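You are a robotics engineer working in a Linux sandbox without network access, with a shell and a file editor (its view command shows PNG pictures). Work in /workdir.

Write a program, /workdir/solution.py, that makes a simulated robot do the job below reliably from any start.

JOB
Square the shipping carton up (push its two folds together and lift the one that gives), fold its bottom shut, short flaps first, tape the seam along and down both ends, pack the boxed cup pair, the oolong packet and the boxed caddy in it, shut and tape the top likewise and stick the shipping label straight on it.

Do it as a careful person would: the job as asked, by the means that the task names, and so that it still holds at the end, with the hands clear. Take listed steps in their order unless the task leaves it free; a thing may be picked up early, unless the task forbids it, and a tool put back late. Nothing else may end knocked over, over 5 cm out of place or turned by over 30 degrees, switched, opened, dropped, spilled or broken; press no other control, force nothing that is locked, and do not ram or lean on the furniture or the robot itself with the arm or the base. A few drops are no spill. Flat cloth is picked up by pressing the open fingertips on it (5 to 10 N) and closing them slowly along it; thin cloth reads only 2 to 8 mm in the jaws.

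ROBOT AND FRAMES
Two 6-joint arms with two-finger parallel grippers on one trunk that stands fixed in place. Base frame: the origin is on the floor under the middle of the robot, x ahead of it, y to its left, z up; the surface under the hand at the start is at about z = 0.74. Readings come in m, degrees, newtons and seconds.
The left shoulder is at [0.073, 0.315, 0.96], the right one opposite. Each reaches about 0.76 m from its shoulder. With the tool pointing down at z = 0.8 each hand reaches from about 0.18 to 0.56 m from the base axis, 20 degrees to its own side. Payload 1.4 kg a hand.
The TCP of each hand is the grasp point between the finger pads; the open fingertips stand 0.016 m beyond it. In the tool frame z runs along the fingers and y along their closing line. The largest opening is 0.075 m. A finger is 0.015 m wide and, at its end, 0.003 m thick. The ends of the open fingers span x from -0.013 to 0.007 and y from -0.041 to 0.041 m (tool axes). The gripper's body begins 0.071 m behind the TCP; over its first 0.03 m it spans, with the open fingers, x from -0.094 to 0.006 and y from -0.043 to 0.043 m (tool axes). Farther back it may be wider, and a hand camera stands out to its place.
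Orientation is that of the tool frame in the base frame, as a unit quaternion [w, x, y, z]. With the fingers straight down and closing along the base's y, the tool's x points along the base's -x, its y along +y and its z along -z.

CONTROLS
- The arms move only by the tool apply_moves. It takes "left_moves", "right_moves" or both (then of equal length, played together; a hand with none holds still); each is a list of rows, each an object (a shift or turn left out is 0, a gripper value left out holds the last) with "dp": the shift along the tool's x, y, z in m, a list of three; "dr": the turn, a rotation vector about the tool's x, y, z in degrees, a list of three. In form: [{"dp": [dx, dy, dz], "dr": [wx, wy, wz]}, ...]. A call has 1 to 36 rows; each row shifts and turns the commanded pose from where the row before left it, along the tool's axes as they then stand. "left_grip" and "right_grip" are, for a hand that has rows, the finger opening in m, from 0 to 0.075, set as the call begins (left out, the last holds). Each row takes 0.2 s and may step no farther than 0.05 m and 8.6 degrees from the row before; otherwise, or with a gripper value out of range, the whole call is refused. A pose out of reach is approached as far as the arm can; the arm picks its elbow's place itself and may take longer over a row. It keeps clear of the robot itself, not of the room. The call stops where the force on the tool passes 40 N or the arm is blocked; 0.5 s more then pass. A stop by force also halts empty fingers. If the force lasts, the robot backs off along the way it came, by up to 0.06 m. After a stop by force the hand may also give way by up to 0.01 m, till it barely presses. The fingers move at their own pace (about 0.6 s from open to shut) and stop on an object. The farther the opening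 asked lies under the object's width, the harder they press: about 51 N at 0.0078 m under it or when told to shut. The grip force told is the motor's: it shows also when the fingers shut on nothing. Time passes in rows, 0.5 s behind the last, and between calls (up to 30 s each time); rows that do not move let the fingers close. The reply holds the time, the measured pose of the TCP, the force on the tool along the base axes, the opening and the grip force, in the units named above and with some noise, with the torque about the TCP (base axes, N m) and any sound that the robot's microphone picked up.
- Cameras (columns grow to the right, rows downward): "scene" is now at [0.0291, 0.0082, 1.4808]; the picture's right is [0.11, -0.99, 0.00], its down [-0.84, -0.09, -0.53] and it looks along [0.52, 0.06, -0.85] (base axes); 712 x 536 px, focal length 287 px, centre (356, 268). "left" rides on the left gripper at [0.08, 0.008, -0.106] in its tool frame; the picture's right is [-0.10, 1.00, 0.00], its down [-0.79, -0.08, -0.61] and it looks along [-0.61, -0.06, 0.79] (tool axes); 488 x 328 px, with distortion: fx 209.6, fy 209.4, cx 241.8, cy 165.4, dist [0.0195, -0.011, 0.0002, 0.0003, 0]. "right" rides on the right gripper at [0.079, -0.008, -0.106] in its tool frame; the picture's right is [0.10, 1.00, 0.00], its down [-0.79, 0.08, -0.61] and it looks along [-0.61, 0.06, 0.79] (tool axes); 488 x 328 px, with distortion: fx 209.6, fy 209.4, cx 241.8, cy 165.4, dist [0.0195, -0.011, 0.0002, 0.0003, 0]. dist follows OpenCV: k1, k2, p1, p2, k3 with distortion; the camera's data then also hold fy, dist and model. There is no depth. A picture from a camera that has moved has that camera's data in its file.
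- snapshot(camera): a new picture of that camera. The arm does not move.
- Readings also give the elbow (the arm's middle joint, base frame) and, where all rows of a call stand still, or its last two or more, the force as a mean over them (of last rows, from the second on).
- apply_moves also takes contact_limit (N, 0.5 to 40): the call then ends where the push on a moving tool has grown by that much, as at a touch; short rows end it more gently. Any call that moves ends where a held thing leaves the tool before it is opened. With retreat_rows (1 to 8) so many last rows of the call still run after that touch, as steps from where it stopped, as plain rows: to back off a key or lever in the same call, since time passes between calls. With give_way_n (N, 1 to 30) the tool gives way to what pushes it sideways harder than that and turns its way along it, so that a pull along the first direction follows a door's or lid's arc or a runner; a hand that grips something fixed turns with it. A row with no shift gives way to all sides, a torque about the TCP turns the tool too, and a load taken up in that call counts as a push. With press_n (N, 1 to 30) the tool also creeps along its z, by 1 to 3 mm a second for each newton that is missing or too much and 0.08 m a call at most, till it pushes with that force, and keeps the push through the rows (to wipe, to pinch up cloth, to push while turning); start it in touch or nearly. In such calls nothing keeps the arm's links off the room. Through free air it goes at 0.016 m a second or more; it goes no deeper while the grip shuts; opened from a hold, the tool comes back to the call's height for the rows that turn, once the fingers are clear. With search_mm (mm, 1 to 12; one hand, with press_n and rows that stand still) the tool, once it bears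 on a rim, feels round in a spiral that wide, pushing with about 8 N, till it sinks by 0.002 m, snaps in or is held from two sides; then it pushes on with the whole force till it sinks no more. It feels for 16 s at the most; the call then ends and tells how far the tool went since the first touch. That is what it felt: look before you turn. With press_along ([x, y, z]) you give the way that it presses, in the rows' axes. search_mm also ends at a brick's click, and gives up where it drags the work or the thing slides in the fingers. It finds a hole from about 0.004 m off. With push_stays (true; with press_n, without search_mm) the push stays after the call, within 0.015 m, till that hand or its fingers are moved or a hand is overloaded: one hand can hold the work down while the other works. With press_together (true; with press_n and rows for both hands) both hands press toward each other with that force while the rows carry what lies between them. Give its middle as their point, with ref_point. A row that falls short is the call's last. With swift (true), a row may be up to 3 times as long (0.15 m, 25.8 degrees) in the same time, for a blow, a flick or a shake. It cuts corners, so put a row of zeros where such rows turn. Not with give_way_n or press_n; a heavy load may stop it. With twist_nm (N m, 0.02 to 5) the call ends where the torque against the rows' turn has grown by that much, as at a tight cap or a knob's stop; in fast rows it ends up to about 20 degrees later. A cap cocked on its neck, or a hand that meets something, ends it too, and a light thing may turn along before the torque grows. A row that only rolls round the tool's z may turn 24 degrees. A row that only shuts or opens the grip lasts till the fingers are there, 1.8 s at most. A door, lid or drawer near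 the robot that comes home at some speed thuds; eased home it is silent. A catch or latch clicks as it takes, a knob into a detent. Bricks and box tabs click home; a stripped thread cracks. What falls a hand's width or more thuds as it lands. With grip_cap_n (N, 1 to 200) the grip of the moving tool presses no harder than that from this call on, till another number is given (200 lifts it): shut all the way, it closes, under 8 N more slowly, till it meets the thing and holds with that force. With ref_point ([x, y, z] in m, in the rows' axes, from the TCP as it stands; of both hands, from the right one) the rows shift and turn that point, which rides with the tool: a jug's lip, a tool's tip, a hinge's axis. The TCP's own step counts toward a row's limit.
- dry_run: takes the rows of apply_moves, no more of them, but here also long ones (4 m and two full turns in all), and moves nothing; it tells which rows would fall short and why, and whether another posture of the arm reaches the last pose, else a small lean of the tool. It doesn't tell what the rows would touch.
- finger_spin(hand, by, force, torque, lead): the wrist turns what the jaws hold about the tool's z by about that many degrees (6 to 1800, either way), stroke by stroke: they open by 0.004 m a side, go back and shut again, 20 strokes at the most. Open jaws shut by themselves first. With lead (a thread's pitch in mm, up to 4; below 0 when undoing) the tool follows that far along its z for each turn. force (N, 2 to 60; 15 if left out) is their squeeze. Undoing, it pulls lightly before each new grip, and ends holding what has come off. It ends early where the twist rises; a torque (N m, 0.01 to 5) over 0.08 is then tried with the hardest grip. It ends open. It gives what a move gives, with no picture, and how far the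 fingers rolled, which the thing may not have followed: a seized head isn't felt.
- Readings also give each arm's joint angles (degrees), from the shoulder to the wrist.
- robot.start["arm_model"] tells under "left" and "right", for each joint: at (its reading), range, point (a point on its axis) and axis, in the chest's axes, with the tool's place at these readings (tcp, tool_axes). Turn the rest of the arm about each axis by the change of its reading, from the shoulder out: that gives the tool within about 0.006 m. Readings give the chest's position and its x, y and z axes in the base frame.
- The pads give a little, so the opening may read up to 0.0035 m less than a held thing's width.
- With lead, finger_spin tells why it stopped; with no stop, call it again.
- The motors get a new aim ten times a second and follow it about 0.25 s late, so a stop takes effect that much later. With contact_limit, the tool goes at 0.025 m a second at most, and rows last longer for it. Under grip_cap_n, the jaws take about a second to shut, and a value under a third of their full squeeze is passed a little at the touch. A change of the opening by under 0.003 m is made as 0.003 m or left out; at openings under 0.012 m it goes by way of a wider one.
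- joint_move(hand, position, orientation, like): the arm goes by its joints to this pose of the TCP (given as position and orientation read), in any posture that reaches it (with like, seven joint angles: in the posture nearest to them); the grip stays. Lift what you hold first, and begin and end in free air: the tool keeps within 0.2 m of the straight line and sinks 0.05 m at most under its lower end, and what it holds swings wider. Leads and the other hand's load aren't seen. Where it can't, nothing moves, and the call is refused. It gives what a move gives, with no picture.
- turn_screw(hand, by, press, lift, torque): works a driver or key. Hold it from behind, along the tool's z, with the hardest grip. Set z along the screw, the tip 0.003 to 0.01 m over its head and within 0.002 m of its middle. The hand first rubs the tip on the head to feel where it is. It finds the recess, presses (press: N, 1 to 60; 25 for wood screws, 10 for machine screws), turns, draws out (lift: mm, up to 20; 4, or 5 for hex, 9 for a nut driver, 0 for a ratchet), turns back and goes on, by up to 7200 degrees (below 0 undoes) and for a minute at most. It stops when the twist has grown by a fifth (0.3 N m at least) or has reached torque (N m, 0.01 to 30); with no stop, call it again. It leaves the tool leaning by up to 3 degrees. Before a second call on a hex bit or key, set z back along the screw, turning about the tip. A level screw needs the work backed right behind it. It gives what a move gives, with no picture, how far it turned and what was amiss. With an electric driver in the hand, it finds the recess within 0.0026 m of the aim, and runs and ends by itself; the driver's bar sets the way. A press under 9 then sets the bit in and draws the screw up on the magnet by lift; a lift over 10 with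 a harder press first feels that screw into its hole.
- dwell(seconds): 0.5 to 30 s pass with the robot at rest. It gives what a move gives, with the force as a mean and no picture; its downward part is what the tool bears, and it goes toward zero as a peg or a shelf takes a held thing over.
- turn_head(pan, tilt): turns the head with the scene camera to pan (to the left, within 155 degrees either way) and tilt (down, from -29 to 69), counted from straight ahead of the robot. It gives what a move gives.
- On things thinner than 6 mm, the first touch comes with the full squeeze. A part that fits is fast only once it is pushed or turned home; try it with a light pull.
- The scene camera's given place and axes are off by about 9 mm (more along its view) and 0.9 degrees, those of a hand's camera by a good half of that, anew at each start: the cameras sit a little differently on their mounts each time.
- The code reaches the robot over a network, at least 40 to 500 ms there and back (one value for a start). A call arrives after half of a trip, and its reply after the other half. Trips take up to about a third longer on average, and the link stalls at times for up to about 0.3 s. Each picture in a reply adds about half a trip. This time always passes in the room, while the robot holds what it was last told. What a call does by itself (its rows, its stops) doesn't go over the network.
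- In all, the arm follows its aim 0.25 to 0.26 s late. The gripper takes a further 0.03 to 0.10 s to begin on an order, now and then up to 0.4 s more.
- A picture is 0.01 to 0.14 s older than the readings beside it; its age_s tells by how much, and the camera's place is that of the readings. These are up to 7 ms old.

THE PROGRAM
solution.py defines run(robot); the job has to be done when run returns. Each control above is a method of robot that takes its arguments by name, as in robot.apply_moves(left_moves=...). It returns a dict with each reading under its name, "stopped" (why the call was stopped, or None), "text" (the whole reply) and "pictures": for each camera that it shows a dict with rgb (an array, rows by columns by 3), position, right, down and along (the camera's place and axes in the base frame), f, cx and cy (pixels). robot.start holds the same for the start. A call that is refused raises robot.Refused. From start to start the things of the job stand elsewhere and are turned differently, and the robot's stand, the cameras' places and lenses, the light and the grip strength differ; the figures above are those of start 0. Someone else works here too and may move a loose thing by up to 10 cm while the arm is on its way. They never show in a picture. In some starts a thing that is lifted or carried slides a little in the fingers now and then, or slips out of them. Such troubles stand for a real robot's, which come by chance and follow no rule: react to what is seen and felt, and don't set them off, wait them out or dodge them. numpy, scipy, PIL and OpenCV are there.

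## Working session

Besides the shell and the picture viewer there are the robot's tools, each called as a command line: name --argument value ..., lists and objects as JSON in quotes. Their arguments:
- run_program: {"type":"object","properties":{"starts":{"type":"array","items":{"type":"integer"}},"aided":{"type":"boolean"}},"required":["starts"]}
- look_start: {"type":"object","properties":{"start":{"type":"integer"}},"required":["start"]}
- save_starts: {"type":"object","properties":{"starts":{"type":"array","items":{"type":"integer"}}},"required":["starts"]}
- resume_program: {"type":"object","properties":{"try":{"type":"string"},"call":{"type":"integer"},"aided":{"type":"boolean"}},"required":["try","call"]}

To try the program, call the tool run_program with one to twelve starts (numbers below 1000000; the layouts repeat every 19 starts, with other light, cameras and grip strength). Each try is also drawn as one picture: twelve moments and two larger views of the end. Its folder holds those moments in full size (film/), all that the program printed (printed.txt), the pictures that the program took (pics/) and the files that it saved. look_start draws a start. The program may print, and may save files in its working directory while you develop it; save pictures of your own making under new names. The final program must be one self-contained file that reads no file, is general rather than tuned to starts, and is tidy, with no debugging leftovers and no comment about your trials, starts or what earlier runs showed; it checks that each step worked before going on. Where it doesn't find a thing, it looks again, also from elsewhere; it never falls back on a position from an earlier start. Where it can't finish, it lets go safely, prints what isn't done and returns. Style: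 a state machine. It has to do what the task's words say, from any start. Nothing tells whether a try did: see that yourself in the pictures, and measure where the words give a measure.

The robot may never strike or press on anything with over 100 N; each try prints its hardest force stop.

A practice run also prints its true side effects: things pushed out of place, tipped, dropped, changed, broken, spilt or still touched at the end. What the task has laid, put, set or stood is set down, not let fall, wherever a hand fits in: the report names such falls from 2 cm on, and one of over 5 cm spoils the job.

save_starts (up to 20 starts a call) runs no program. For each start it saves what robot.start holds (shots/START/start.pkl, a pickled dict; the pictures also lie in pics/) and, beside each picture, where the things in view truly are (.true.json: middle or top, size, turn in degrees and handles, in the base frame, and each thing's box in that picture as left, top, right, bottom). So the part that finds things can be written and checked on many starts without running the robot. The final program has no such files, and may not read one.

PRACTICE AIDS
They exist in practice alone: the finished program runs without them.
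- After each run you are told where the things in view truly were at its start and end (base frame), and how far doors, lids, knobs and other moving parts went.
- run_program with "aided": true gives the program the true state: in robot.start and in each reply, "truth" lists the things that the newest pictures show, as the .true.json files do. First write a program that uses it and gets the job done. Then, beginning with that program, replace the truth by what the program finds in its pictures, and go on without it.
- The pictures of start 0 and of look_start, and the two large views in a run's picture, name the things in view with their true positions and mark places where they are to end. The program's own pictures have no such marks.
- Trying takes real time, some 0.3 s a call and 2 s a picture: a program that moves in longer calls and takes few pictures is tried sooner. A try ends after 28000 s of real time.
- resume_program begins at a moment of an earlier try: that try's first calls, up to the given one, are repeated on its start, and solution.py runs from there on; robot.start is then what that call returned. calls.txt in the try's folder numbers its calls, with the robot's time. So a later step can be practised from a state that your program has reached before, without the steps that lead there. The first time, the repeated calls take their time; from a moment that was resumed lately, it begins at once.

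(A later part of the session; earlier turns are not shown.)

```bash
cd /workdir && cat src/p4* src/p5* 
```

```text
# ---------------------------------------------------------------- things and how they are found

# hue, its tolerance, and the saturations at which a pixel begins to count and counts fully
TINTS = {'card': (55, 30, .06, .24), 'tape': (58, 14, .4, .52), 'gun': (42, 26, .36, .54), 'red': (24, 18, .3, .5),
         'blue': (-110, 35, .12, .32), 'green': (160, 55, .06, .22), 'yellow': (78, 12, .2, .48)}
BLEED = .001                                   # a colour ends so far inside a thing's outline


def ramp(x, low, high):
    return np.clip((x - low) / (high - low), 0, 1)


def tinted(view, tint):
    """How much each pixel of a view has a colour, from 0 to 1."""
    if tint not in view.tints:
        r, g, b = colour = (view.rgb / view.white).transpose(2, 0, 1)
        value, warmth = colour.max(0), (r + g) / 2 - b
        saturation = np.hypot(r - g, warmth) / (value + .05)
        if tint in TINTS:
            hue, tolerance, low, high = TINTS[tint]
            off = abs(wrap(np.degrees(np.arctan2(warmth, r - g)) - hue))
            image = ramp(off, tolerance + 4, tolerance - 4) * ramp(saturation, low, high)
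        else:
            image = (ramp(value, .72, .45) * ramp(saturation, .4, .3) if tint == 'dark' else
                     ramp(value, .5, .85) * ramp(saturation, .2, .1))
        view.tints[tint] = image.astype(np.float32)
    return view.tints[tint]


OCTANTS = np.array(list(itertools.product((False, True), repeat=3)))


def cuboid(low, high):
    return np.where(OCTANTS, high, low)


def drum(x, y, radius, low, high):
    return vec(*[(x + radius * cos(a), y + radius * sin(a), z) for a in range(0, 360, 20) for z in (low, high)])


class Thing:
    """Convex solids of one colour, with a pose and perhaps some angles that give their shape."""

    def __init__(self, name, tint, pose, parts=(), shape=()):
        self.name, self.tint, self.pose, self.fixed_parts, self.shape = name, tint, pose, parts, vec(*shape)

    def parts(self):
        return self.fixed_parts

    def solids(self):
        return [self.pose[0] + part @ self.pose[1].T for part in self.parts()]

    def boxes(self):
        return [box(self.pose, part.min(0), part.max(0)) for part in self.parts()]

    def dots(self):
        """Points spread over it, as balls of no size in its own frame."""
        grids = [middle + vec(*itertools.product(*[np.linspace(-h, h, 1 + math.ceil(h / .02)) if h > .003 else (0,)
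                                                   for h in half])) @ axes.T for middle, axes, half in self.at(BASE).boxes()]
        return np.pad(np.vstack(grids), ((0, 0), (0, 1)))

    def at(self, pose, shape=None):
        other = copy.copy(self)
        other.pose, other.shape = pose, self.shape if shape is None else vec(*shape)
        return other

    def varied(self, x):
        return self.at(nudged(self.pose, x), self.shape + x[6:])

    @property
    def yaw(self):
        return wrap(heading(self.pose[1][:, 1]) - 90)

    def play(self):
        """How far each angle of its shape may be off."""
        return ()

    def variants(self):
        """The shapes that it may have if a step has gone wrong."""
        return [self]

    def on_table(self, shift, turn):
        """The spread (mm and degrees) of a thing that can only slide and turn on the table."""
        up = np.round(abs(self.pose[1][2]))
        return np.r_[shift * (1 - up), turn * up, self.play()]


def outline(view, solids, blocked):
    """Points on the visible outline: weights of the solids' corners, and outward directions in the picture."""
    points = np.vstack(solids)
    pixels, near = view.pixels(points).astype(np.float32), view.depth(points) < .03
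    mixes, normals, first, unit_rows = [], [], 0, np.eye(len(points))
    for solid in solids:
        hull = first + cv2.convexHull(pixels[first:first + len(solid)], returnPoints=False)[:, 0]
        first += len(solid)
        for i, j in zip(hull, np.roll(hull, -1)):
            along = pixels[j] - pixels[i]
            length = np.linalg.norm(along)
            if length > 2 and not near[i] and not near[j]:
                n = int(min(30, 1 + length / 4))
                t = (np.arange(n)[:, None] + .5) / n
                mixes.append((1 - t) * unit_rows[i] + t * unit_rows[j])
                normals += [(along[1] / length, -along[0] / length)] * n
    if not mixes:
        return np.zeros((0, len(points))), np.zeros((0, 2))
    mixes, normals = np.vstack(mixes), np.array(normals)
    at = view.pixels(mixes @ points)
    keep = ((at > 4) & (at < vec(*blocked.shape[::-1]) - 5)).all(1)
    keep &= view.sample((view.cover(solids) | blocked).astype(np.float32), at + 3 * normals) < .1
    keep &= view.sample(blocked.astype(np.float32), at - 3 * normals) < .1
    return mixes[keep], normals[keep]


def edges(view, tint, at, normals, reach, blocked):
    """How far along each normal the colour ends (pixels), and whether it does."""
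    n = int(np.clip(reach.max(), 2, 40))
    offsets = np.arange(-n - 4, n + 5)
    lines = at[:, None] + offsets[:, None] * normals[:, None]
    level, gone = view.sample(tinted(view, tint), lines), view.sample(blocked.astype(np.float32), lines)
    fall = ndimage.correlate1d(level, vec(.2, .4, .4, 0, -.4, -.4, -.2))
    fall[ndimage.maximum_filter1d(gone, 7) > .1] = 0
    worth = (fall * (1 - .4 * (offsets / np.maximum(reach, 2)[:, None]) ** 2))[:, 4:-4]
    rows, k = np.arange(len(at)), worth.argmax(1) + 4
    a, b, c = fall[rows, k - 1], fall[rows, k], fall[rows, k + 1]
    return offsets[k] + np.clip((a - c) / np.minimum(2 * (a - 2 * b + c), -1e-6), -.7, .7), worth.max(1) > .3


def fit(thing, views, spread, others=(), reach=.02):
    """Move a thing, within a spread, so that its outline meets the edges of its colour in the views.

    The result tells in .seen how many points of its outline are in view, and in .match what share of them fit.
    """
    free = np.flatnonzero(spread)
    basis, x = np.diag(spread)[free], np.zeros(len(free))
    hidden = [view.hidden | view.cover([s for other in others for s in other.solids()]) for view in views]
    for limit in np.geomspace(reach, .004, 7):
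        now = thing.varied(x @ basis)
        solids = now.solids()
        points = np.vstack(solids)
        slopes = np.array([np.vstack(thing.varied((x + d) @ basis).solids()) - points for d in .01 * np.eye(len(x))])
        J, r, seen, met = [np.zeros((0, len(x)))], [np.zeros(0)], 0, 0
        for view, blocked in zip(views, hidden):
            mixes, normals = outline(view, solids, blocked)
            if len(mixes) < 6:
                continue
            places = mixes @ points
            at, scale = view.pixels(places), view.focal[0] / view.depth(places)
            off, found = edges(view, thing.tint, at - BLEED * scale[:, None] * normals, normals, limit * scale, blocked)
            noise = (.5 + .001 * scale) * math.sqrt(1 + len(at) / 25)
            J.append((((view.pixels(places + mixes @ slopes) - at) * normals).sum(2).T / .01 / noise[:, None])[found])
            r.append(np.c_[off / noise, np.maximum(1, .4 * limit * scale) / noise][found].ravel())
            seen, met = seen + len(at), met + (found & (abs(off) < 1 + .002 * scale)).sum()
        J, (r, bound), step = np.vstack(J), np.concatenate(r).reshape(-1, 2).T, np.zeros(len(x))
        for _ in range(4):
            weighted = J.T / (1 + ((r - J @ step) / bound) ** 2)
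            step = np.linalg.solve(weighted @ J + np.eye(len(x)), weighted @ r - x)
        x += step
    now = thing.varied(x @ basis)
    now.seen, now.match = seen, met / max(seen, 1)
    return now


def overlap(thing, view, others=()):
    """What share of a thing's visible pixels have its colour, and what share of it is visible."""
    whole = view.cover(thing.solids())
    visible = whole & ~view.hidden & ~view.cover([s for other in others for s in other.solids()])
    return tinted(view, thing.tint)[visible].sum() / max(visible.sum(), 1), visible.sum() / max(whole.sum(), 1)


CELL, MAP_CORNER, MAP_SIZE = .005, vec(-.2, -1), (240, 400)
GRID = np.dstack(np.indices(MAP_SIZE)) * CELL + MAP_CORNER


def top_view(view, image, height=TABLE):
    """A picture as a map of the level plane at some height."""
    return view.sample(image.astype(np.float32), view.pixels(np.dstack([GRID, np.full(MAP_SIZE, height)])))


def patches(view, tint, height, least, others=()):
    """Patches of a colour within reach, as rectangles at a height: (middle, length, width, heading of the length)."""
    mask = (tinted(view, tint) > .5) & ~view.hidden & ~view.cover([s for other in others for s in other.solids()])
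    labels, _ = ndimage.label(ndimage.binary_opening(ndimage.binary_fill_holes(ndimage.binary_closing(mask)), np.ones((3, 3))))
    for k, window in enumerate(ndimage.find_objects(labels), 1):
        pixels = np.argwhere(labels[window] == k)[:, ::-1] + (window[1].start, window[0].start)
        points = view.at_height(pixels, height)
        if len(pixels) * (view.depth(points).mean() / view.focal[0]) ** 2 > least:
            middle, (a, b), angle = cv2.minAreaRect(points[:, :2].astype(np.float32))
            if math.hypot(*middle) < 1:
                yield vec(*middle, height), max(a, b), min(a, b), angle if a > b else angle + 90


class Carton(Thing):
    """Four walls around the z axis, whose bottom flaps are at +z.

    Its shape: the angle between the walls, then how far each flap is bent in, at the bottom and at the top,
    in the order left, right (short ones), +x, -x (long ones).
    """
    U, V, WALL, FLAP, BOARD = .1, .07, .048, .072, .0035

    def __init__(self, pose):
        super().__init__('carton', 'card', pose, shape=[2] + [0] * 8)
        self.taped = 0                         # how many of its two seams are taped

    def play(self):
        return vec(1 if self.taped else 6, *[6 * (self.taped <= end) for end in (0, 1) for _ in range(4)]) * (not self.flat)

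    def varied(self, x):
        """As it is squared up, the middle of a lying carton rises."""
        other = super().varied(x)
        other.pose = raised(other.pose, round(abs(self.pose[1][2, 0])) * self.V * (sin(other.shape[0]) - sin(self.shape[0])))
        return other

    def variants(self):
        if abs(self.pose[1][2, 2]) < .5:
            angles = () if self.taped else (2, 22, 36, 50, 68, 88)
            return [self.varied(np.r_[np.zeros(6), angle - self.shape[0], np.zeros(8)]) for angle in angles] or [self]
        end = int(self.pose[1][2, 2] < 0)
        folds = ((0, 0, 0, 0), (45, 45, 0, 0), (45, 45, 0, 45), (45, 45, 45, 0), (88, 88, 52, 52), (90, 90, 90, 90))
        return [self.folded(end, *bends) for bends in folds] if self.taped <= end else [self]

    def folded(self, end, *bends):
        """The carton with the flaps of its bottom (0) or top (1) bent so."""
        return self.at(self.pose, np.r_[self.shape[:1 + 4 * end], bends, self.shape[5 + 4 * end:]])

    def panels(self):
        """The frames of the walls and then the flaps (x outward, y along the hinge, z from it), and their half widths."""
        side = vec(sin(self.shape[0]), -cos(self.shape[0]), 0)
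        walls = []
        for middle, along, half in (((0, self.U, 0), -side, self.V), ((0, -self.U, 0), side, self.V),
                                    (self.V * side, (0, 1, 0), self.U), (-self.V * side, (0, -1, 0), self.U)):
            R = Rz(heading(along) - 90)
            walls.append(((middle + R[:, 0] * self.BOARD / 2, R), half))
        return walls + [(on(F, (vec(0, 0, end * (self.WALL - self.BOARD * (half == self.V))), Rx(90 - 90 * end) @ Ry(-bend))),
                         half - .0015) for end, bends in zip((1, -1), self.shape[1:].reshape(2, 4))
                        for (F, half), bend in zip(walls, bends)]

    def extents(self):
        t = self.BOARD / 2
        return [(F, (-t, -half, -self.WALL * (k < 4)), (t, half, self.WALL if k < 4 else self.FLAP))
                for k, (F, half) in enumerate(self.panels())]

    def parts(self):
        plates = [F[0] + cuboid(low, high) @ F[1].T for F, low, high in self.extents()]
        return [np.vstack(plates[:4])] + plates[4:]

    def boxes(self):
        return [box(on(self.pose, F), low, high) for F, low, high in self.extents()]

    def near_side(self, view):
        """The walls and flaps that stand between a camera and the inside."""
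        eye = on(inverse(self.pose), view.pose)[0]
        return Thing(self.name, self.tint, self.pose, [F[0] + cuboid(low, high) @ F[1].T for F, low, high in self.extents()
                                                       if (eye - F[0]) @ F[1][:, 0] > 0])

    @property
    def flat(self):
        return self.shape[0] < 25


def find_carton(view, others):
    guesses = [Carton((middle, Rz(wrap(angle + 90, 180)) @ Ry(-90)))
               for middle, _, _, angle in patches(view, 'card', TABLE + .006, .04, others)]
    return best_of(guesses, view, others)


def best_of(guesses, view, others, need=.55):
    """The guess that fits a view best, or None."""
    found = [fit(guess, [view], guess.on_table(20, 15), others) for guess in guesses]
    scores = [thing.match * (thing.seen > 12) * min(1, overlap(thing, view, others)[0] / .6) for thing in found]
    return found[np.argmax(scores)] if max(scores, default=0) > need else None


GOODS = {'boxed cup pair': ('blue', (.104, .054, .038)), 'oolong packet': ('green', (.088, .05, .034)),
         'boxed caddy': ('yellow', (.054, .054, .04))}


def find_good(name, view, others):
    tint, size = GOODS[name]
    size = vec(*size)
    guesses = [Thing(name, tint, frame(*middle[:2], angle + turn, TABLE + size[2] / 2), [cuboid(-size / 2, size / 2)])
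               for middle, length, _, angle in patches(view, tint, TABLE + size[2] / 2, .3 * size[0] * size[1], others)
               if length < 2 * size[0] + .02 for turn in (0, -30, 30)]
    return best_of(guesses, view, others)


class Gun(Thing):
    """The tape gun.  Its frame is at the roller, with x away from the handle and z along the roller."""
    HEIGHT = .029
    ROLL, HANDLE = drum(-.104, .0595, .053, -.0255, .0255), cuboid((-.294, .023, -.0155), (-.165, .043, .0155))

    def __init__(self, pose):
        super().__init__('tape gun', 'gun', pose, [self.ROLL, self.HANDLE])

    def boxes(self):
        roll = [box(on(self.pose, frame(-.104, .0595, a)), (-.046, -.027, -.026), (.046, .027, .026)) for a in (0, 60, 120)]
        return roll + [super().boxes()[1], box(self.pose, (-.165, -.008, -.029), (.012, .03, .026))]


def find_gun(view, others):
    guesses = []
    for roll, across, _, _ in patches(view, 'red', TABLE + 2 * Gun.HEIGHT, .002, others):
        for handle, length, _, _ in patches(view, 'red', TABLE + .04, .001, others):
            if across < .1 and .06 < length < .16 and .08 < np.linalg.norm(roll - handle) < .18:
                R = Rz(heading(roll - handle) - heading(Gun.ROLL.mean(0) - Gun.HANDLE.mean(0)))
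                guesses.append(Gun((vec(*(roll - R @ Gun.ROLL.mean(0))[:2], TABLE + Gun.HEIGHT), R)))
    return best_of(guesses, view, others)


def tape_marks(views, F, rows):
    """For each visible row across a seam, whether it shows tape: more orange than the card, or else glossy.

    F has its y along the seam and its z out of the face.
    """
    across, marks = vec(-.058, -.052, -.046, -.008, 0, .008, .046, .052, .058), np.full(len(rows), np.nan)
    points = F[0] + vec(*[[(x, y, 0) for x in across] for y in rows]) @ F[1].T
    for view in views:
        if unit(view.pose[0] - F[0]) @ F[1][:, 2] > .2:
            pixels = view.pixels(points)
            r, _, b = view.sample((view.rgb / view.white).astype(np.float32), pixels).transpose(2, 0, 1)
            orange, bright = (np.median(x[:, 3:6], 1) - np.maximum(np.median(x[:, :3], 1), np.median(x[:, 6:], 1))
                              for x in (1 - b / (r + .01), np.log(r + .01)))
            seen = ((pixels > 2) & (pixels < vec(*view.hidden.shape[::-1]) - 3)).all((1, 2))
            seen &= view.sample(view.hidden.astype(np.float32), pixels).max(1) < .1
            marks[seen] = np.fmax(marks, np.maximum(orange / .08, bright / .12))[seen]
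    return marks[~np.isnan(marks)] > 1


# The feeder's frame is at the middle of the label that it offers, with x away from the label's free end.
LABEL_HEIGHT = .075
FEEDER, LABEL = cuboid((-.017, -.06, -LABEL_HEIGHT), (.092, .06, 0)), cuboid((-.05, -.031, 0), (.05, .031, .0003))


def find_feeder(view, others):
    """Looks for a white label on a dark top."""
    dark = top_view(view, tinted(view, 'dark') * ~view.hidden, TABLE + LABEL_HEIGHT)
    white = top_view(view, tinted(view, 'white') * ~view.hidden, TABLE + LABEL_HEIGHT)
    best = -1, None
    for yaw in range(-60, 61, 10):
        x, y = np.tensordot(Rz(yaw)[:2, :2].T, np.mgrid[-22:23, -22:23] * CELL, 1)
        label = (abs(x) < .045) & (abs(y) < .027)
        top = (x > -.02) & (x < .088) & (abs(y) < .056) & ((x > .055) | (abs(y) > .035))
        score = np.minimum(cv2.filter2D(dark, -1, top / top.sum()), cv2.filter2D(white, -1, label / label.sum()) + .15)
        if score.max() > best[0]:
            place = MAP_CORNER + CELL * vec(*np.unravel_index(score.argmax(), score.shape))
            best = score.max(), frame(*place, yaw, TABLE + LABEL_HEIGHT)
    return best_of([Thing('label feeder', 'dark', best[1], [FEEDER])], view, others, .3) if best[0] > .75 else None


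def label_on(feeder):
    return Thing('label', 'white', feeder.pose, [LABEL])


def find_near(variants, view, others):
    """Looks for a thing that may have been moved along the table, and may have one of several shapes."""
    worth = (2 * tinted(view, variants[0].tint) - 1) * ~view.hidden * ~view.cover([s for other in others for s in other.solids()])
    guesses, shifts = [], np.arange(-.125, .13, .025)
    for variant in variants:
        place, R = variant.pose
        solids = [s - place for s in variant.solids()]
        moves = [(place + (x, y, 0), Rz(turn)) for x in shifts for y in shifts for turn in (-40, -20, 0, 20, 40)]
        moves.sort(key=lambda m: -worth[view.cover([m[0] + s @ m[1].T for s in solids])].sum())
        guesses += [variant.at((p, turn @ R)) for p, turn in moves[:3]]
    return best_of(guesses, view, others, .45)

# ---------------------------------------------------------------- the map of the bench

CLUTTER_TOP = TABLE + .075


def cells(points):
    return tuple(np.clip(np.round((points[..., :2] - MAP_CORNER) / CELL).astype(int), 0, np.subtract(MAP_SIZE, 1)).T)


def boards(points):
    """Boxes round the upright boards (the leaflets) among points."""
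    points = points[(points[:, 2] > CLUTTER_TOP + .015) & (points[:, 2] < 1.1)]
    _, groups = connected_components(np.linalg.norm(points[:, None, :2] - points[:, :2], axis=2) < .07)
    for group in (points[groups == k] for k in np.flatnonzero(np.bincount(groups) >= 10)):
        for limit in (.03, .012, .006):
            middle = group.mean(0)
            normal = np.linalg.svd(group - middle, full_matrices=False)[2][2]
            group = group[abs((group - middle) @ normal) <= max(limit, np.median(abs((group - middle) @ normal)))]
        normal *= np.sign(normal[:2] @ middle[:2])
        R = Rz(heading(normal)) @ Ry(-math.degrees(math.asin(normal[2])))
        if R[2, 2] > .8:
            along, up = (group - middle) @ R[:, 1], (vec(TABLE, 1.04) - middle[2]) / R[2, 2]
            yield box((middle, R), (-.003, along.min() - .025, up[0]), (.05, along.max() + .025, up[1]))


class Bench:
    """The table, what stands fast on it, and the things of the job."""

    def __init__(self, eyes, views, points):
        self.things, scene = {}, views[0]
        for name in ('tape gun', *GOODS, 'carton', 'label feeder'):
            found = (self.search(name, view) for view in views)
            self.things[name] = next(filter(None, found), None)
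            if self.things[name] is None:
                raise Setback(f'the {name} is nowhere to be seen')
        F = self.levelling(views)
        eyes.reframe(F, views)
        for name, thing in self.things.items():
            self.things[name] = fit(thing, views, thing.on_table(20, 15), self.others(name), .015)
        wall = box(self.things['label feeder'].pose, (.11, -2, -1), (.3, 2, 1))
        self.fixed = [wall, *boards(F[0] + points @ F[1].T)]
        self.find_table(scene)
        self.find_clutter(scene)

    def others(self, *names):
        """The things that may hide the named ones."""
        return [thing for name, thing in self.things.items()
                if thing and name not in names and not (name == 'carton' and thing.flat)]

    def search(self, name, view):
        others = self.others(name)
        if name in GOODS:
            return find_good(name, view, others)
        return {'carton': find_carton, 'tape gun': find_gun, 'label feeder': find_feeder}[name](view, others)

    def levelling(self, views):
        """The change of frame that puts the things' feet on a level table."""
        rows, errors = [], []
        for name, thing in self.things.items():
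            found = fit(thing, views, np.r_[20, 20, 20, thing.on_table(0, 15)[3:]], self.others(name))
            x, y, z = np.vstack(found.solids()).mean(0)
            weight = found.match * (.3 if name == 'label feeder' else 1)
            rows.append(weight * vec(1, y, .45 - x))
            errors.append(weight * (thing.pose[0][2] - found.pose[0][2]))
        rows = np.array(rows)
        lift, *turn = np.linalg.solve(rows.T @ rows + np.diag((.002, .002, .002)), rows.T @ errors)
        R, pivot = rotmat(np.degrees((*turn, 0))), vec(.45, 0, TABLE)
        return pivot + (0, 0, lift) - R @ pivot, R

    def find_table(self, scene):
        """How far inside the white table's edge each cell of the map lies, up to the feeder."""
        place, R = self.things['label feeder'].pose
        white = (top_view(scene, tinted(scene, 'white') * ~scene.hidden) > .5) & ((GRID - place[:2]) @ R[:2, 0] < 0)
        white = ndimage.binary_opening(white, iterations=2)
        covered = top_view(scene, scene.cover([s for thing in self.things.values() for s in thing.solids()])) > .5
        labels, _ = ndimage.label(white | ndimage.binary_dilation(covered, iterations=6))
        hull = cv2.convexHull(np.argwhere(white & (labels == labels[cells(self.things['carton'].pose[0])]))[:, ::-1].astype(np.int32))
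        table = cv2.fillConvexPoly(np.zeros(MAP_SIZE, np.uint8), hull, 1)
        self.inside = (ndimage.distance_transform_edt(table) - ndimage.distance_transform_edt(1 - table)) * CELL

    def find_clutter(self, scene):
        """How far each cell of the map lies from things that are no part of the job, on the table or beside it."""
        grey = (scene.rgb / scene.white).mean(2).astype(np.float32)
        rough = cv2.morphologyEx(cv2.GaussianBlur(grey, (0, 0), .8), cv2.MORPH_GRADIENT, np.ones((3, 3))) > .13
        bare = (tinted(scene, 'white') > .6) | (grey > .5) & (tinted(scene, 'card') > .5)
        known = scene.cover([corners(b) for b in self.room().boxes[1:] + [PLATE]])
        strange, unseen = (top_view(scene, image & ~ndimage.binary_dilation(known, iterations=6)) > .5
                           for image in (rough | ~bare, scene.hidden))
        slope = np.abs(np.gradient(self.inside))
        beside = slope[1] > .5 * slope[0]
        clutter = (strange | unseen) & ((self.inside > .015) | beside & (self.inside < -.025)) | unseen & beside
        clutter = ndimage.binary_opening(ndimage.binary_closing(clutter, iterations=2), iterations=1)
        labels, _ = ndimage.label(clutter)
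        clutter &= np.bincount(labels.ravel())[labels] * CELL ** 2 > .0008
        self.free = ndimage.distance_transform_edt(~clutter) * CELL

    def clutter_distance(self, points):
        return np.hypot(self.free[cells(points)], np.maximum(points[:, 2] - CLUTTER_TOP, 0))

    def room(self, *without):
        """All obstacles but the table, without some things."""
        things = [thing for name, thing in self.things.items() if thing and name not in without]
        return Room(self.fixed + [b for thing in things for b in thing.boxes()], self.clutter_distance)
```

```bash
cd /workdir && cat src/p6* src/p7*
```

```text
# ---------------------------------------------------------------- hand poses for the work
# Most are given in the carton's deck frame: y along the seam to the left, x away from the robot, z up,
# with the origin in the middle at the height of the upper short flaps' hinges.

HINGE = Carton.WALL - Carton.BOARD             # from the carton's middle to those hinges
END = Carton.U + Carton.BOARD                  # from its middle to the outside of an end wall
LID = .0053                                    # from those hinges to the top of the shut carton
# the height of the carton's middle after 0 to 3 quarter turns: lying, bottom up, lying, upright
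MIDDLE = TABLE + vec(.0735, .12, .0735, .0505)


def mirrored(x, y, z):
    """A vector for the left hand, and its mirror image for the right."""
    return {h: vec(x, SIDE[h] * y, z) for h in HANDS}


def pressing(arm, F, lift=0.):
    """Fingertips on the flat carton, whose middle is at F."""
    place = F[0] + F[1] @ (-.02, .11 * arm.side, .004 + lift)
    way = heading(place - arm.base[0])
    return arm.nearest(lambda turn, tilt: tips(place, pointing(way + turn, 8 + tilt)), (6, 3))


def clamping(arm, F, out=0., lift=0., splay=22):
    """Fingertips against an end wall from above, to slide the standing carton."""
    s = arm.side
    tilt = np.interp(-s * heading(F[1][:, 0]), (-60, 0, 60), (0, 20, 38))
    return arm.nearest(lambda i, j: on(F, tips((0, s * (END + .001 + out), lift - .025),
                                               Ry(-tilt - i) @ Rx(-s * (splay + j)) @ DOWN)), (3, 1))


SPLAY, SPIN = 60, (-60, 44)                    # fingers 60 degrees from upright spin this far for a quarter turn


def spinning(hand, F, spin, out=0., lift=0.):
    """Fingertips against an end wall at F; the carton rolls with them as the hands spin."""
    s = SIDE[hand]
    return on(F, tips((0, s * (END + out), lift), Ry(-20) @ Rx(-s * SPLAY) @ DOWN @ Rz(-s * spin)))


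def stop_pose(wall, lift=0., out=0.):
    """The left fingertips on the table at the left fold; wall is the frame of the long wall that lies on the table."""
    return on(wall, tips((0, Carton.U + .002 + out, .0022 + lift), Rx(-48) @ DOWN))


def at_fold(wall, angle, radius, point, lift=0.):
    """A point of the right hand at the fold that rises; far from the robot, the hand also leans forward."""
    lean = 22 * ramp(wall[0][0], .36, .46) * ramp(angle, 45, 120)
    return on(wall, tips((0, -Carton.U - radius * cos(angle), Carton.BOARD + radius * sin(angle) + lift),
                         Ry(-lean) @ Rx(np.interp(angle, (25, 70, 108, 130), (54, 42, 42, 30))) @ DOWN, point))


def nudging(wall, angle, out=0., lift=0.):
    """The upper edge of the shut fingertips at that fold."""
    return at_fold(wall, angle, 2 * Carton.V + out, TIP + (0, .003, 0), lift)


def fork(wall, angle, back=0.):
    """The fold between the open fingers."""
    return at_fold(wall, angle, 2 * Carton.V + .004, vec(-.003, 0, np.interp(angle, (90, 118), (.004, .008)) + back))


def end_on(hand, roll, dip, forward):
    """The tool pointing in along the seam, its camera below and rolled toward the robot."""
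    s = SIDE[hand]
    z = Rz(s * forward) @ Rx(s * dip) @ (0, -s, 0)
    camera = -vec(sin(roll), 0, cos(roll))
    x = unit(camera - z * (camera @ z))
    return np.column_stack([x, np.cross(z, x), z])


def blade(hand, x, y, z, roll=15, width=0., back=.04):
    """The straight edge of the lower finger, some way back from its tip, on a short flap."""
    R = end_on(hand, roll, 20, 5)
    return tips((x, SIDE[hand] * y, z), R, vec(.006, -np.sign(R[2, 1]) * (width / 2 + .003 + .2 * back), .016 - back))


def on_flap(side, bend, y, radius, off):
    """A point just outside the far (1) or near (-1) long flap."""
    return side * (.072 - radius * sin(bend) + off * cos(bend)), y, .004 + radius * cos(bend) + off * sin(bend) / 2


def near_flap(hand, bend):
    s = SIDE[hand]
    return tips(on_flap(-1, bend, -s * .01, .056, .004), Ry(-35) @ Rx(-s * 25) @ DOWN)


def far_flap(hand, bend, y=.06):
    return tips(on_flap(1, bend, SIDE[hand] * y, .06, np.interp(bend, (0, 50), (.014, .006))), end_on(hand, 40, 25, 10),
                vec(.004, 0, .016))


# The gun is held from the far side for taping; the wrist reaches that grip only if the gun lies turned to the right.
TAPING_GRIP = vec(-.197, .033, -.006), Ry(-10) @ Rz(180) @ DOWN
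UPRIGHT = vec([0, 0, -1], [0, -1, 0], [-1, 0, 0])


def roller(y, z, lean=0):
    """The gun's pose with its roller in the plane of the seam, and its handle leaning to the left."""
    return vec(0, y, z), Rx(-lean) @ UPRIGHT


def bridging(z):
    """The open left fingers across the seam."""
    return tips((0, .055, z), pointing(-90, 38))


def holding_down(z):
    """The left fingertips on the far flap, beside the gun's way."""
    return tips((.054, 0, z), pointing(-143, 55))


def from_above(good, turn, tilt, aside=0., rise=.002):
    """A grip on a good, in its frame; it may be set aside toward the camera."""
    return vec(-aside * cos(turn), -aside * sin(turn), good.fixed_parts[0][:, 2].max() + rise), pointing(turn, tilt)


def pinching(azimuth, pitch):
    """Fingers that close up and down, with the camera on their left."""
    return Rz(azimuth) @ Ry(pitch) @ vec([0, 0, 1], [1, 0, 0], [0, 1, 0])


LABEL_X = -.036


def laying(angle, y=0., z=0.):
    """The right hand with the label, whose free end rests on the carton."""
    return tips((LABEL_X, .05 - .087 * cos(angle) + y, LID + .002 + .087 * sin(angle) + z), pinching(90, 28))


def rubbing(y, z):
    return tips((LABEL_X, y, LID + z), pointing(-90, 25))


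# For each good: its place along the seam and above the carton's floor; the hand's azimuth, tilt and shift along it.
PACKING = {'boxed cup pair': (.04, 0, -90, -10, .017), 'oolong packet': (.04, .038, -90, -10, 0),
           'boxed caddy': (-.063, 0, 90, -12, 0)}

# ---------------------------------------------------------------- planning
# A plan is judged by its needs.  Each is a dict of poses by hand that the arms must take at once, a thing that their
# links must then keep clear of, an array of balls that must be free, a number, or further needs with a room of their
# own.  Its ease is 0 if it only just works and 1 if it has good margins.

EASIEST = 1.3
SITES = [(x, y) for x in np.arange(.3, .56, .015) for y in np.arange(-.2, .19, .015)]


def carton_pose(site, turns):
    return on(raised(site, MIDDLE[turns]), (np.zeros(3), Ry(90 * turns - 90)))


def packing_grips(name, good):
    """The grips that leave room for the hand inside the carton."""
    return [from_above(good, turn, *PACKING[name][3:], .005) for turn in range(0, 360, 90 if name == 'boxed caddy' else 180)]


def plain_grips(name, thing):
    """Grips by which a thing can be moved over the table, each with a cost."""
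    if name == 'tape gun':
        return [(.004 * abs(tilt - 15) + 2 * abs(along + .22), (vec(along, .033, -.006), pointing(0, tilt)))
                for tilt in range(-25, 36, 10) for along in (-.228, -.21, -.195)]
    return [(.004 * abs(tilt), from_above(thing, turn, tilt)) for tilt in range(-18, 55, 9)
            for turn in range(0, 360, 90 if name == 'boxed caddy' else 180)]


class Planner:
    """Chooses places and poses that the arms reach well and without touching anything."""

    def __init__(self, eyes, bench):
        self.arms, self.eyes, self.bench = eyes.arms, eyes, bench

    def moment(self, poses, room, width, work):
        """The ease of poses that the arms take at once, and the balls that cover the arms then."""
        ease, groups = 9, []
        for h, pose in poses.items():
            q, margin = self.arms[h].ik(pose)
            if margin < 0:
                return margin / 6, []
            groups.append(np.vstack(self.arms[h].ball_groups(q, width)))
            ease = min(ease, margin / 6, room.gap(groups[-1]) / .02, BODY.gap(groups[-1][5:]) / .012)
            if work:
                ease = min(ease, work.gap(groups[-1][:11]) / .01)
        if len(groups) == 2:
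            ease = min(ease, ball_gap(groups[0][:11], groups[1]) / .015, ball_gap(groups[0], groups[1][:11]) / .015)
        return ease, groups

    def judge(self, needs, room, width=.03, floor=-9):
        """The ease of a plan (or of as much of it as shows it to be below floor), and the space that it takes."""
        least, space, work = EASIEST, [], None
        for need in needs:
            if isinstance(need, Thing):
                work = Room(need.boxes())
                continue
            if isinstance(need, dict):
                (ease, balls), work = self.moment(need, room, width, work), None
            elif isinstance(need, np.ndarray):
                ease, balls = min(room.gap(need), BODY.gap(need)) / .015, [need]
                ease -= ease < 0
            elif isinstance(need, tuple):
                ease, *balls = self.judge(*need, width, floor)
            else:
                ease, balls = need, []
            least, space = min(least, ease, .7 + .3 * ease), space + balls
            if least <= floor:
                break
        return least, np.vstack(space or [np.zeros((0, 4))])

    def choose(self, options, needs, room, width=.03, penalty=None):
        """The best of the options (cost, choice), and its ease."""
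        best = -9, None, -9
        for cost, choice in sorted(options, key=lambda option: option[0]):
            if EASIEST - cost <= best[0]:
                break
            ease, space = self.judge(needs(choice), room, width, best[0] + cost)
            worth = ease - cost - (penalty(space) if penalty and ease - cost > best[0] else 0)
            if worth > best[0]:
                best = worth, choice, ease
        return best[1:]

    def footing(self, points):
        """How safely points lie over the table."""
        return self.bench.inside[cells(points)].min() / .02

    def in_the_way(self, space):
        """The goods on the table that lie in some space."""
        return [name for name in GOODS if self.bench.things[name] and Room(self.bench.things[name].boxes()).gap(space) < .02]

    def site(self, needs, here, yaws, movable=GOODS):
        """The best place for the carton: near where it is, with a heading early in yaws, and with few goods to move."""
        options = [(.1 + .03 * k + .7 * math.hypot(x - here[0][0], y - here[0][1]), frame(x, y, yaw))
                   for k, yaw in enumerate(yaws) for x, y in SITES]
        return self.choose(options, needs, self.bench.room('carton', *movable), penalty=lambda space: .1 * len(self.in_the_way(space)))

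    def grip(self, hand, name, grips, *places, room=None):
        """The best of some grips (cost, grip) on a thing where it lies and at further places."""
        def needs(grip):
            return ({hand: raised(on(F, grip), lift)} for F in (self.bench.things[name].pose, *places) for lift in (0, .06))

        return self.choose(grips, needs, room or self.bench.room(name), .075 if name in GOODS else .05)

    def plain_grip(self, hand, name, *places):
        """A grip by which a thing can be moved, and its ease; if need be, one for which the carton has to make way."""
        grips = plain_grips(name, self.bench.things[name])
        grip, ease = self.grip(hand, name, grips, *places)
        return (grip, ease) if ease > .2 else self.grip(hand, name, grips, *places, room=self.bench.room(name, 'carton'))

    def packing_grip(self, name, room=None):
        return self.grip('left', name, [(0, grip) for grip in packing_grips(name, self.bench.things[name])], room=room)

    def parking(self, name, grip, keep_free):
        """A place to which a grip can bring a good, if possible one from which it can be packed."""
        good, room = self.bench.things[name], self.bench.room(name)
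        dots, packing = good.dots(), packing_grips(name, good)

        def needs(F):
            body = placed(F, dots)
            yield self.footing(body) - .3
            yield body + (0, 0, 0, .004)
            yield from ({'left': raised(on(F, grip), lift)} for lift in (0, .06))
            yield Room(good.at(F).boxes()).gap(keep_free) / .03
            yield max(.6, *(self.judge([{'left': raised(on(F, g), lift)} for lift in (0, .06)], room, .075)[0] for g in packing))

        options = [(.6 * math.hypot(x - .33, y - .55), frame(x, y, yaw, good.pose[0][2])) for x in np.arange(.24, .6, .02)
                   for y in np.arange(.04, .6, .02) for yaw in range(0, 360, 30)]
        place, ease = self.choose(options, needs, room, .075)
        if ease < 0:
            raise Setback(f'there is no room to set the {name} down')
        return place

    def gun_rest(self):
        """A place out of the carton's way where the gun can be taken by the taping grip; best the one where it lies."""
        gun = self.bench.things['tape gun']
        (grip, _), dots = self.plain_grip('right', 'tape gun'), gun.dots()

        def needs(F):
            yield self.footing(on(F, frame(-.115, .045, 0))[0][None]) - (.5 if F is gun.pose else 1)
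            for g in (TAPING_GRIP,) if F is gun.pose else (TAPING_GRIP, grip):
                yield from ({'right': raised(on(F, g), lift)} for lift in (0, .07))
            yield EASIEST if F is gun.pose else placed(F, dots)

        rests = [on(frame(x, y, yaw, gun.pose[0][2]), frame(*-TAPING_GRIP[0][:2], 0)) for x in np.arange(.26, .5, .015)
                 for y in np.arange(-.42, -.15, .01) for yaw in range(-85, -35, 7)]
        options = [(5 * (placed(F, dots)[:, :2] @ (.6, 1)).max() + .25 * (F is not gun.pose), F) for F in rests + [gun.pose]]
        rest, ease = self.choose(options, needs, self.bench.room('tape gun'), .05)
        if ease < -.1:
            raise Setback('there is no room to take the tape gun')
        return rest

    def viewpoint(self, hand, target, azimuth, elevation=30, distance=.28, **beside):
        """A pose from which a hand's camera sees a target from about the given direction, beside the other hand."""
        options = [(.012 * abs(turn) + .015 * abs(rise) + 2 * abs(further) + .002 * abs(roll),
                    (Rz(azimuth + turn) @ Ry(-elevation - rise) @ (distance + further, 0, 0), roll))
                   for turn in range(-60, 61, 15) for rise in range(-10, 41, 10) for further in (-.04, 0, .05)
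                   for roll in (-60, -30, 0, 30, 60)]

        def pose_of(choice):
            return on(looking(target + choice[0], target, choice[1], 12), inverse(self.eyes.mount[hand]))

        def needs(choice):
            yield {hand: pose_of(choice)}
            for h, pose in beside.items():
                yield ball_gap(*[self.arms[k].balls(self.arms[k].ik(p)[0]) for k, p in ((h, pose), (hand, pose_of(choice)))]) / .03

        return pose_of(self.choose(options, needs, self.bench.room() + [TABLE_TOP], .08)[0])
```

```bash
cd /workdir && cat src/p8*
```

```text
# ---------------------------------------------------------------- looking and handling

FOOTPRINT = vec(*itertools.product((-.075, .075), (-.1, .1), (0,), (0,)))
GUN_DOTS, UPWARD = Gun(frame(0, 0, 0)).dots(), vec(0, 0, 1)


class Worker:
    """Keeps track of the things of the job, and moves them about."""

    def __init__(self, robot):
        self.arms = Arms(robot)
        self.eyes = Eyes(robot, self.arms)
        self.bench = self.plan = self.gun_rest = None
        self.turns = 0                         # quarter turns that the carton has been rolled
        self.held = {}                         # by hand: a thing, and the tool's pose in its frame

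    @property
    def carton(self):
        return self.bench.things['carton']

    @property
    def site(self):
        return frame(*self.carton.pose[0][:2], self.carton.yaw)

    def deck(self, site=None, turns=None):
        return raised(site or self.site, MIDDLE[turns or self.turns] + HINGE)

    def expect(self, pose, shape=None):
        self.bench.things['carton'] = self.carton.at(pose, shape)

    def carton_room(self, site):
        """The carton as an obstacle, were it slid to a site."""
        return Room(self.carton.at(on(site, on(inverse(self.site), self.carton.pose))).boxes())

    def travel(self, goals, grip=None):
        self.arms.travel(goals, self.bench.room(), grip)

    def park(self, *hands):
        self.arms.park(self.bench.room(), hands or HANDS)

    # ---- looking

    def views(self, *hands):
        return [self.eyes.look(name) for name in ('scene', *hands)]

    def watch(self, target, elevation=30, azimuth=120):
        """Views of a place from the head and from both sides."""
        poses = {}
        for h in HANDS:
            poses[h] = self.plan.viewpoint(h, target, self.carton.yaw + azimuth * SIDE[h], elevation, **poses)
        self.travel(poses)
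        return self.views(*HANDS)

    def others(self, name):
        return self.bench.others(name) + [self.in_hand(h) for h in self.held if self.held[h][0].name != name]

    def see(self, name, views, doubt=1):
        """Measure a thing where it is expected.  False if the views show that it is not there."""
        thing = self.bench.things[name]
        found = fit(thing, views, doubt * thing.on_table(10, 5), self.others(name), .018 * doubt)
        if found.seen >= 20 and found.match >= .45:
            self.bench.things[name] = found
        return found.seen < 20 or found.match >= .45

    def find(self, name):
        """Search for a thing, from the head and then from either hand."""
        thing = self.bench.things[name]
        for camera in ('scene', *HANDS):
            if camera in HANDS:
                self.travel({camera: self.plan.viewpoint(camera, thing.pose[0], 150 * SIDE[camera], 55, .35)})
            view = self.eyes.look(camera)
            found = None if name == 'carton' else self.bench.search(name, view)
            if found := found or find_near(thing.variants(), view, self.others(name)):
                self.bench.things[name] = found
            if camera in HANDS:
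                self.park(camera)
            if found:
                return
        raise Setback(f'the {name} is nowhere to be seen')

    def look_round(self):
        """With the arms drawn back, see where all loose things are."""
        self.park()
        views = self.views()
        for name in ('carton', 'tape gun', *GOODS):
            if self.bench.things[name] and not self.see(name, views):
                self.find(name)

    def approach(self, name, poses_of, grip):
        """Bring hands near a thing, and make sure that it is still there."""
        self.travel(poses_of(), grip)
        before = self.bench.things[name].pose[0]
        if not self.see(name, self.views(*grip)) or np.linalg.norm(self.bench.things[name].pose[0] - before) > .018:
            raise Mishap(f'the {name} is not where it was')
        self.arms.go(poses_of())
        self.arms.settle(*grip)

    # ---- things in one hand

    def in_hand(self, hand):
        thing, grip = self.held[hand]
        return thing.at(on(self.arms[hand].pose, inverse(grip)))

    def hold(self, hand, thing, grip):
        self.held[hand], self.arms[hand].load = (thing, grip), placed(inverse(grip), thing.dots())

    def let_go(self, hand, pose):
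        thing, _ = self.held.pop(hand)
        self.bench.things[thing.name] = thing.at(pose)
        self.arms[hand].load, self.arms[hand].weight, self.arms[hand].point = None, 0., TIP

    def check_hold(self, hand, *cameras):
        """Make sure that a hand still holds its thing, and measure how."""
        (thing, grip), arm = self.held[hand], self.arms[hand]
        if arm.width < (.04 if thing.name in GOODS else .008):
            now = self.in_hand(hand)
            self.let_go(hand, frame(*now.pose[0][:2], now.yaw, thing.pose[0][2]))
            self.arms.move(hand, grip=arm.width + .02, rows=2)
            raise Mishap(f'the {thing.name} is not in the hand')
        views = self.views(hand, *cameras)
        carried = Thing(thing.name, thing.tint, arm.pose, thing.at(inverse(grip)).solids())
        found = fit(carried, views, vec(5, 2, 5, 2, 5, 2), () if thing.name in GOODS else self.others(thing.name), .012)
        if found.seen >= 20 and found.match >= .45:
            self.hold(hand, thing, on(grip, on(inverse(found.pose), arm.pose)))

    def take(self, hand, name, grip):
        arms, things, soft = self.arms, self.bench.things, name in GOODS
        self.approach(name, lambda: {hand: raised(on(things[name].pose, grip), .055)}, {hand: .075 if soft else .05})
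        thing, pose = things[name], on(things[name].pose, grip)
        if not arms.move(hand, pose, step=.01):
            raise Setback(f'the hand was stopped over the {name}')
        arms.settle(hand)
        arms.move(hand, grip=0, rows=5, grip_cap_n=15 if soft else 200)
        self.hold(hand, thing, on(inverse(thing.pose), arms[hand].pose))
        things[name], arms[hand].weight = None, 1 if soft else 4.5
        arms.move(hand, raised(pose, .03))
        self.check_hold(hand)

    def put(self, hand, place, lift=.03):
        """Set the held thing down at a place."""
        arms, thing = self.arms, self.held[hand][0]
        self.travel({hand: raised(on(place, self.held[hand][1]), lift)})
        self.check_hold(hand)
        pose = on(place, self.held[hand][1])
        arms.move(hand, raised(pose, .02))
        arms.settle(hand)
        arms.move(hand, pose, step=.005)
        self.let_go(hand, place)
        arms.move(hand, grip=min(.075, arms[hand].width + (.014 if thing.name in GOODS else .03)), rows=3)
        arms.move(hand, raised(pose, .06))
        self.see(thing.name, self.views(hand))

    def carry(self, hand, name, grip, place):
        """Move a thing to a place, after sliding the carton off if it stands in the arm's way."""
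        arm, start = self.arms[hand], self.bench.things[name].pose
        space = np.vstack([balls for F in (start, place) for lift in (0, .06)
                           for balls in arm.ball_groups(arm.ik(raised(on(F, grip), lift))[0], .075 if name in GOODS else .05)])
        if self.carton_room(self.site).gap(space) < .002:
            site, ease = self.plan.site(self.sliding(lambda F: [self.carton_room(F).gap(space) / .02]), self.site, [self.carton.yaw], ())
            if ease < 0:
                raise Setback(f'the carton stands too near to the {name}')
            self.slide(site)
        self.take(hand, name, grip)
        self.put(hand, place)

    def move_gun(self, place):
        grip, ease = self.plan.plain_grip('right', 'tape gun', place)
        if ease < -1:
            raise Setback('there is no room to take the tape gun')
        self.carry('right', 'tape gun', grip, place)

    def stage_gun(self):
        """Lay the gun where it leaves room for the carton and can be taken for taping."""
        rest = self.plan.gun_rest()
        if rest is not self.bench.things['tape gun'].pose:
            self.move_gun(rest)
        self.gun_rest = rest

    def gun_moved(self):
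        gun = self.bench.things['tape gun']
        return self.gun_rest is None or abs(placed(gun.pose, GUN_DOTS) - placed(self.gun_rest, GUN_DOTS)).max() > .03

    def drag(self, name, keep_free):
        """With the shut fingertips on its top, draw a good that cannot be gripped to where it can."""
        arms, good = self.arms, self.bench.things[name]
        room, dots, grips = self.bench.room(name), good.dots(), plain_grips(name, good)

        def touch(F, lift=0.):
            place = F[0] + UPWARD * (GOODS[name][1][2] / 2 + lift)
            way = heading(place - arms['left'].base[0])
            return arms['left'].nearest(lambda turn, tilt: tips(place, pointing(way + turn, tilt)), (10, 5))

        def needs(F):
            yield self.plan.footing(placed(F, dots))
            for between in blend(good.pose, F, 3):
                yield from (placed(between, dots), {'left': touch(between)})
            yield self.plan.choose(grips, lambda grip: [{'left': on(F, grip)}], room, .075)[1]
            yield max(.7, Room(good.at(F).boxes()).gap(keep_free) / .03)

        shifts = [vec(x, y, 0) for x in np.arange(-.12, .13, .015) for y in np.arange(-.12, .13, .02)]
        place, ease = self.plan.choose([(4 * np.linalg.norm(d), shifted(good.pose, d)) for d in shifts], needs, room, 0)
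        if ease < .1:
            raise Setback(f'there is no room to take the {name}')
        self.approach(name, lambda: {'left': touch(self.bench.things[name].pose, .025)}, {'left': 0})
        start = self.bench.things[name].pose
        arms.move('left', touch(start), step=.007)
        arms.move('left', rows=3, push=-5 * UPWARD)
        arms.move('left', *[touch(F) for F in blend(start, place, 3)], step=.006)
        arms.move('left', touch(place, .04), push=np.zeros(3))
        self.bench.things[name] = good.at(place)
        self.look_round()

    def move_aside(self, name, keep_free):
        for _ in range(3):
            grip, ease = self.plan.plain_grip('left', name)
            if ease > 0:
                return self.carry('left', name, grip, self.plan.parking(name, grip, keep_free))
            self.drag(name, keep_free)
        raise Setback(f'there is no room to take the {name}')

    def clear(self, needs):
        """Move the goods out of the space that a plan takes."""
        _, space = self.plan.judge(needs, self.bench.room('carton', *GOODS))
        for name in sorted(self.plan.in_the_way(space), key=lambda name: -self.plan.plain_grip('left', name)[1]):
            self.move_aside(name, space)

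    # ---- the carton in both hands

    def holds(self, site, out=0., lift=0.):
        """Where the fingertips take the carton to slide it."""
        if self.carton.flat:
            return {h: pressing(self.arms[h], raised(site, TABLE + .004), lift) for h in HANDS}
        standing_open = self.carton.shape[1 if self.turns == 1 else 5] < 45
        return {h: clamping(self.arms[h], self.deck(site), out, lift, 35 if standing_open else 22) for h in HANDS}

    def sliding(self, needs):
        """Some needs, with those of sliding the carton to where they are met."""
        here, dots = self.site, placed(on(inverse(self.site), self.carton.pose), self.carton.dots())

        def with_slide(site):
            yield self.plan.footing(placed(site, FOOTPRINT))
            yield from needs(site)
            for F in blend(here, site, 2)[::-1]:
                yield placed(F, dots)
                yield self.holds(F)
            yield self.holds(site, .02, .02)
            for turn in (-3, 3):
                yield from needs(on(site, frame(0, 0, turn)))
        return with_slide

    def slide(self, site):
        arms, flat = self.arms, self.carton.flat

        def pushes(F, force):
            return {h: -force * UPWARD if flat else F[1] @ (0, -SIDE[h] * force, 0) for h in HANDS}

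        self.approach('carton', lambda: self.holds(self.site, .02, .02), dict.fromkeys(HANDS, 0))
        here, stance = self.site, on(inverse(self.site), self.carton.pose)
        arms.go(self.holds(here), step=.007)
        arms.stay(push=pushes(here, 5))
        way = blend(here, site, steps(here, site, .06, 15))
        for F in way:
            arms.go(self.holds(F), push=pushes(F, 5), hold=int(F is way[-1]))
        lag = {h: (arms[h].aim[0] - arms[h].pose[0]) * (1, 1, 0) for h in HANDS}
        arms.go({h: shifted(arms[h].aim, np.clip(lag[h], -.015, .015)) for h in HANDS}, rows=3)
        arms.go(self.holds(site), rows=2, push=pushes(site, 0))
        arms.go(self.holds(site, .02, .02), self.holds(site, .03, .05))
        self.expect(on(site, stance))

    def prepare(self, needs, yaws):
        """Bring the carton to a place where some needs are met, with one of some headings, and clear that place."""
        for enough in (.8, .4, .2, .1, -9):
            self.look_round()
            if enough == .8 and self.gun_moved():
                self.stage_gun()
            ease = self.plan.judge(needs(self.site), self.bench.room('carton', *GOODS))[0]
            if min(abs(self.carton.yaw - yaw) for yaw in yaws) > 9 or self.plan.footing(placed(self.site, FOOTPRINT)) < -1:
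                ease = -9
            if ease >= enough:
                break
            site, best = self.plan.site(self.sliding(needs), self.site, yaws)
            if best < ease + .2:
                break
            self.clear(itertools.chain(self.sliding(needs)(site), [self.holds(self.site, .02, .02)]))
            self.slide(site)
        if ease < -.2:
            raise Setback('there is no room for this work')
        self.clear(needs(self.site))

    def spindle(self, site, height, spin, out=0.):
        return {h: spinning(h, raised(site, height), spin, out) for h in HANDS}

    def span(self):
        """The distance between the two hands' fingertips."""
        return np.linalg.norm(np.subtract(*[arm.pose[0] + arm.pose[1] @ TIP for arm in self.arms.arm.values()]))

    def gripping(self, site, turns=None):
        """The needs of taking the carton up to roll it."""
        return [self.spindle(site, MIDDLE[turns or self.turns], SPIN[0], out) for out in (0, .025)]

    def rolling(self):
        """For stages of a quarter turn: the hands' spin, a height that keeps the carton just off the table, and its corners."""
        corners = np.vstack(self.carton.parts())
        for share in np.linspace(0, 1, 7):
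            points = np.vstack([corners @ Ry(90 * (self.turns + np.clip(share + d, 0, 1)) - 90).T for d in (-.12, 0, .12)])
            yield np.interp(share, (0, 1), SPIN), TABLE + .014 - points[:, 2].min(), np.pad(points, ((0, 0), (0, 1)))

    def roll(self, then, yaws):
        """Give the carton a quarter turn about its length, and set it down where it suits the needs that come next."""
        self.prepare(self.gripping, (0, 10, -10, 20, -20))
        arms, here, stages = self.arms, self.site, list(self.rolling())
        low, high = MIDDLE[self.turns:self.turns + 2]

        def needs(F):
            yield self.plan.footing(placed(F, FOOTPRINT))
            yield from (self.spindle(F, height, spin) for spin, height, _ in stages[::3])
            yield from (self.spindle(F, high, SPIN[1], out) for out in (0, .025))
            yield np.vstack([placed(raised(F, height), points) for _, height, points in stages[::2]])
            yield placed(raised(blend(here, F, 2)[0], stages[0][1]), stages[0][2])

        def pushes(F, force):
            return {h: F[1] @ (0, -SIDE[h] * force, 0) for h in HANDS}

        site, ease = self.plan.site(lambda F: itertools.chain(needs(F), then(F)), here, yaws)
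        if ease < .5:
            site, _ = self.plan.site(needs, here, (0, 10, -10))
        self.clear(needs(site))
        self.approach('carton', lambda: self.spindle(self.site, low, SPIN[0], .022), dict.fromkeys(HANDS, 0))
        arms.go(self.spindle(self.site, low, SPIN[0]), step=.007)
        arms.stay(push=pushes(self.site, 7))
        width, way = self.span(), [self.spindle(site, height, spin) for spin, height, _ in stages]
        for leg in ([self.spindle(self.site, stages[0][1], SPIN[0]), way[0]], way[1:3], way[3:5], way[5:]):
            arms.go(*leg, push=pushes(site, 7))
            if self.span() < width - .014:
                break
        else:
            arms.go(self.spindle(site, high, SPIN[1]), step=.006)
        arms.stay(push=pushes(site, 0))
        arms.go({h: shifted(arms[h].aim, site[1] @ v) for h, v in mirrored(0, .03, 0).items()})
        self.expect(carton_pose(site, self.turns + 1))
        if not self.see('carton', self.watch(self.carton.pose[0]), 1.5):
            self.park()
            view = self.eyes.look()
            guesses = [self.carton.at(carton_pose(site, self.turns + k)) for k in (0, 1)]
            self.bench.things['carton'] = find_near(guesses, view, self.others('carton')) or guesses[0]
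        if abs(self.carton.pose[1][2] @ carton_pose(site, self.turns)[1][2]) > .5:
            raise Mishap('the carton has not rolled over')
        self.turns += 1
```

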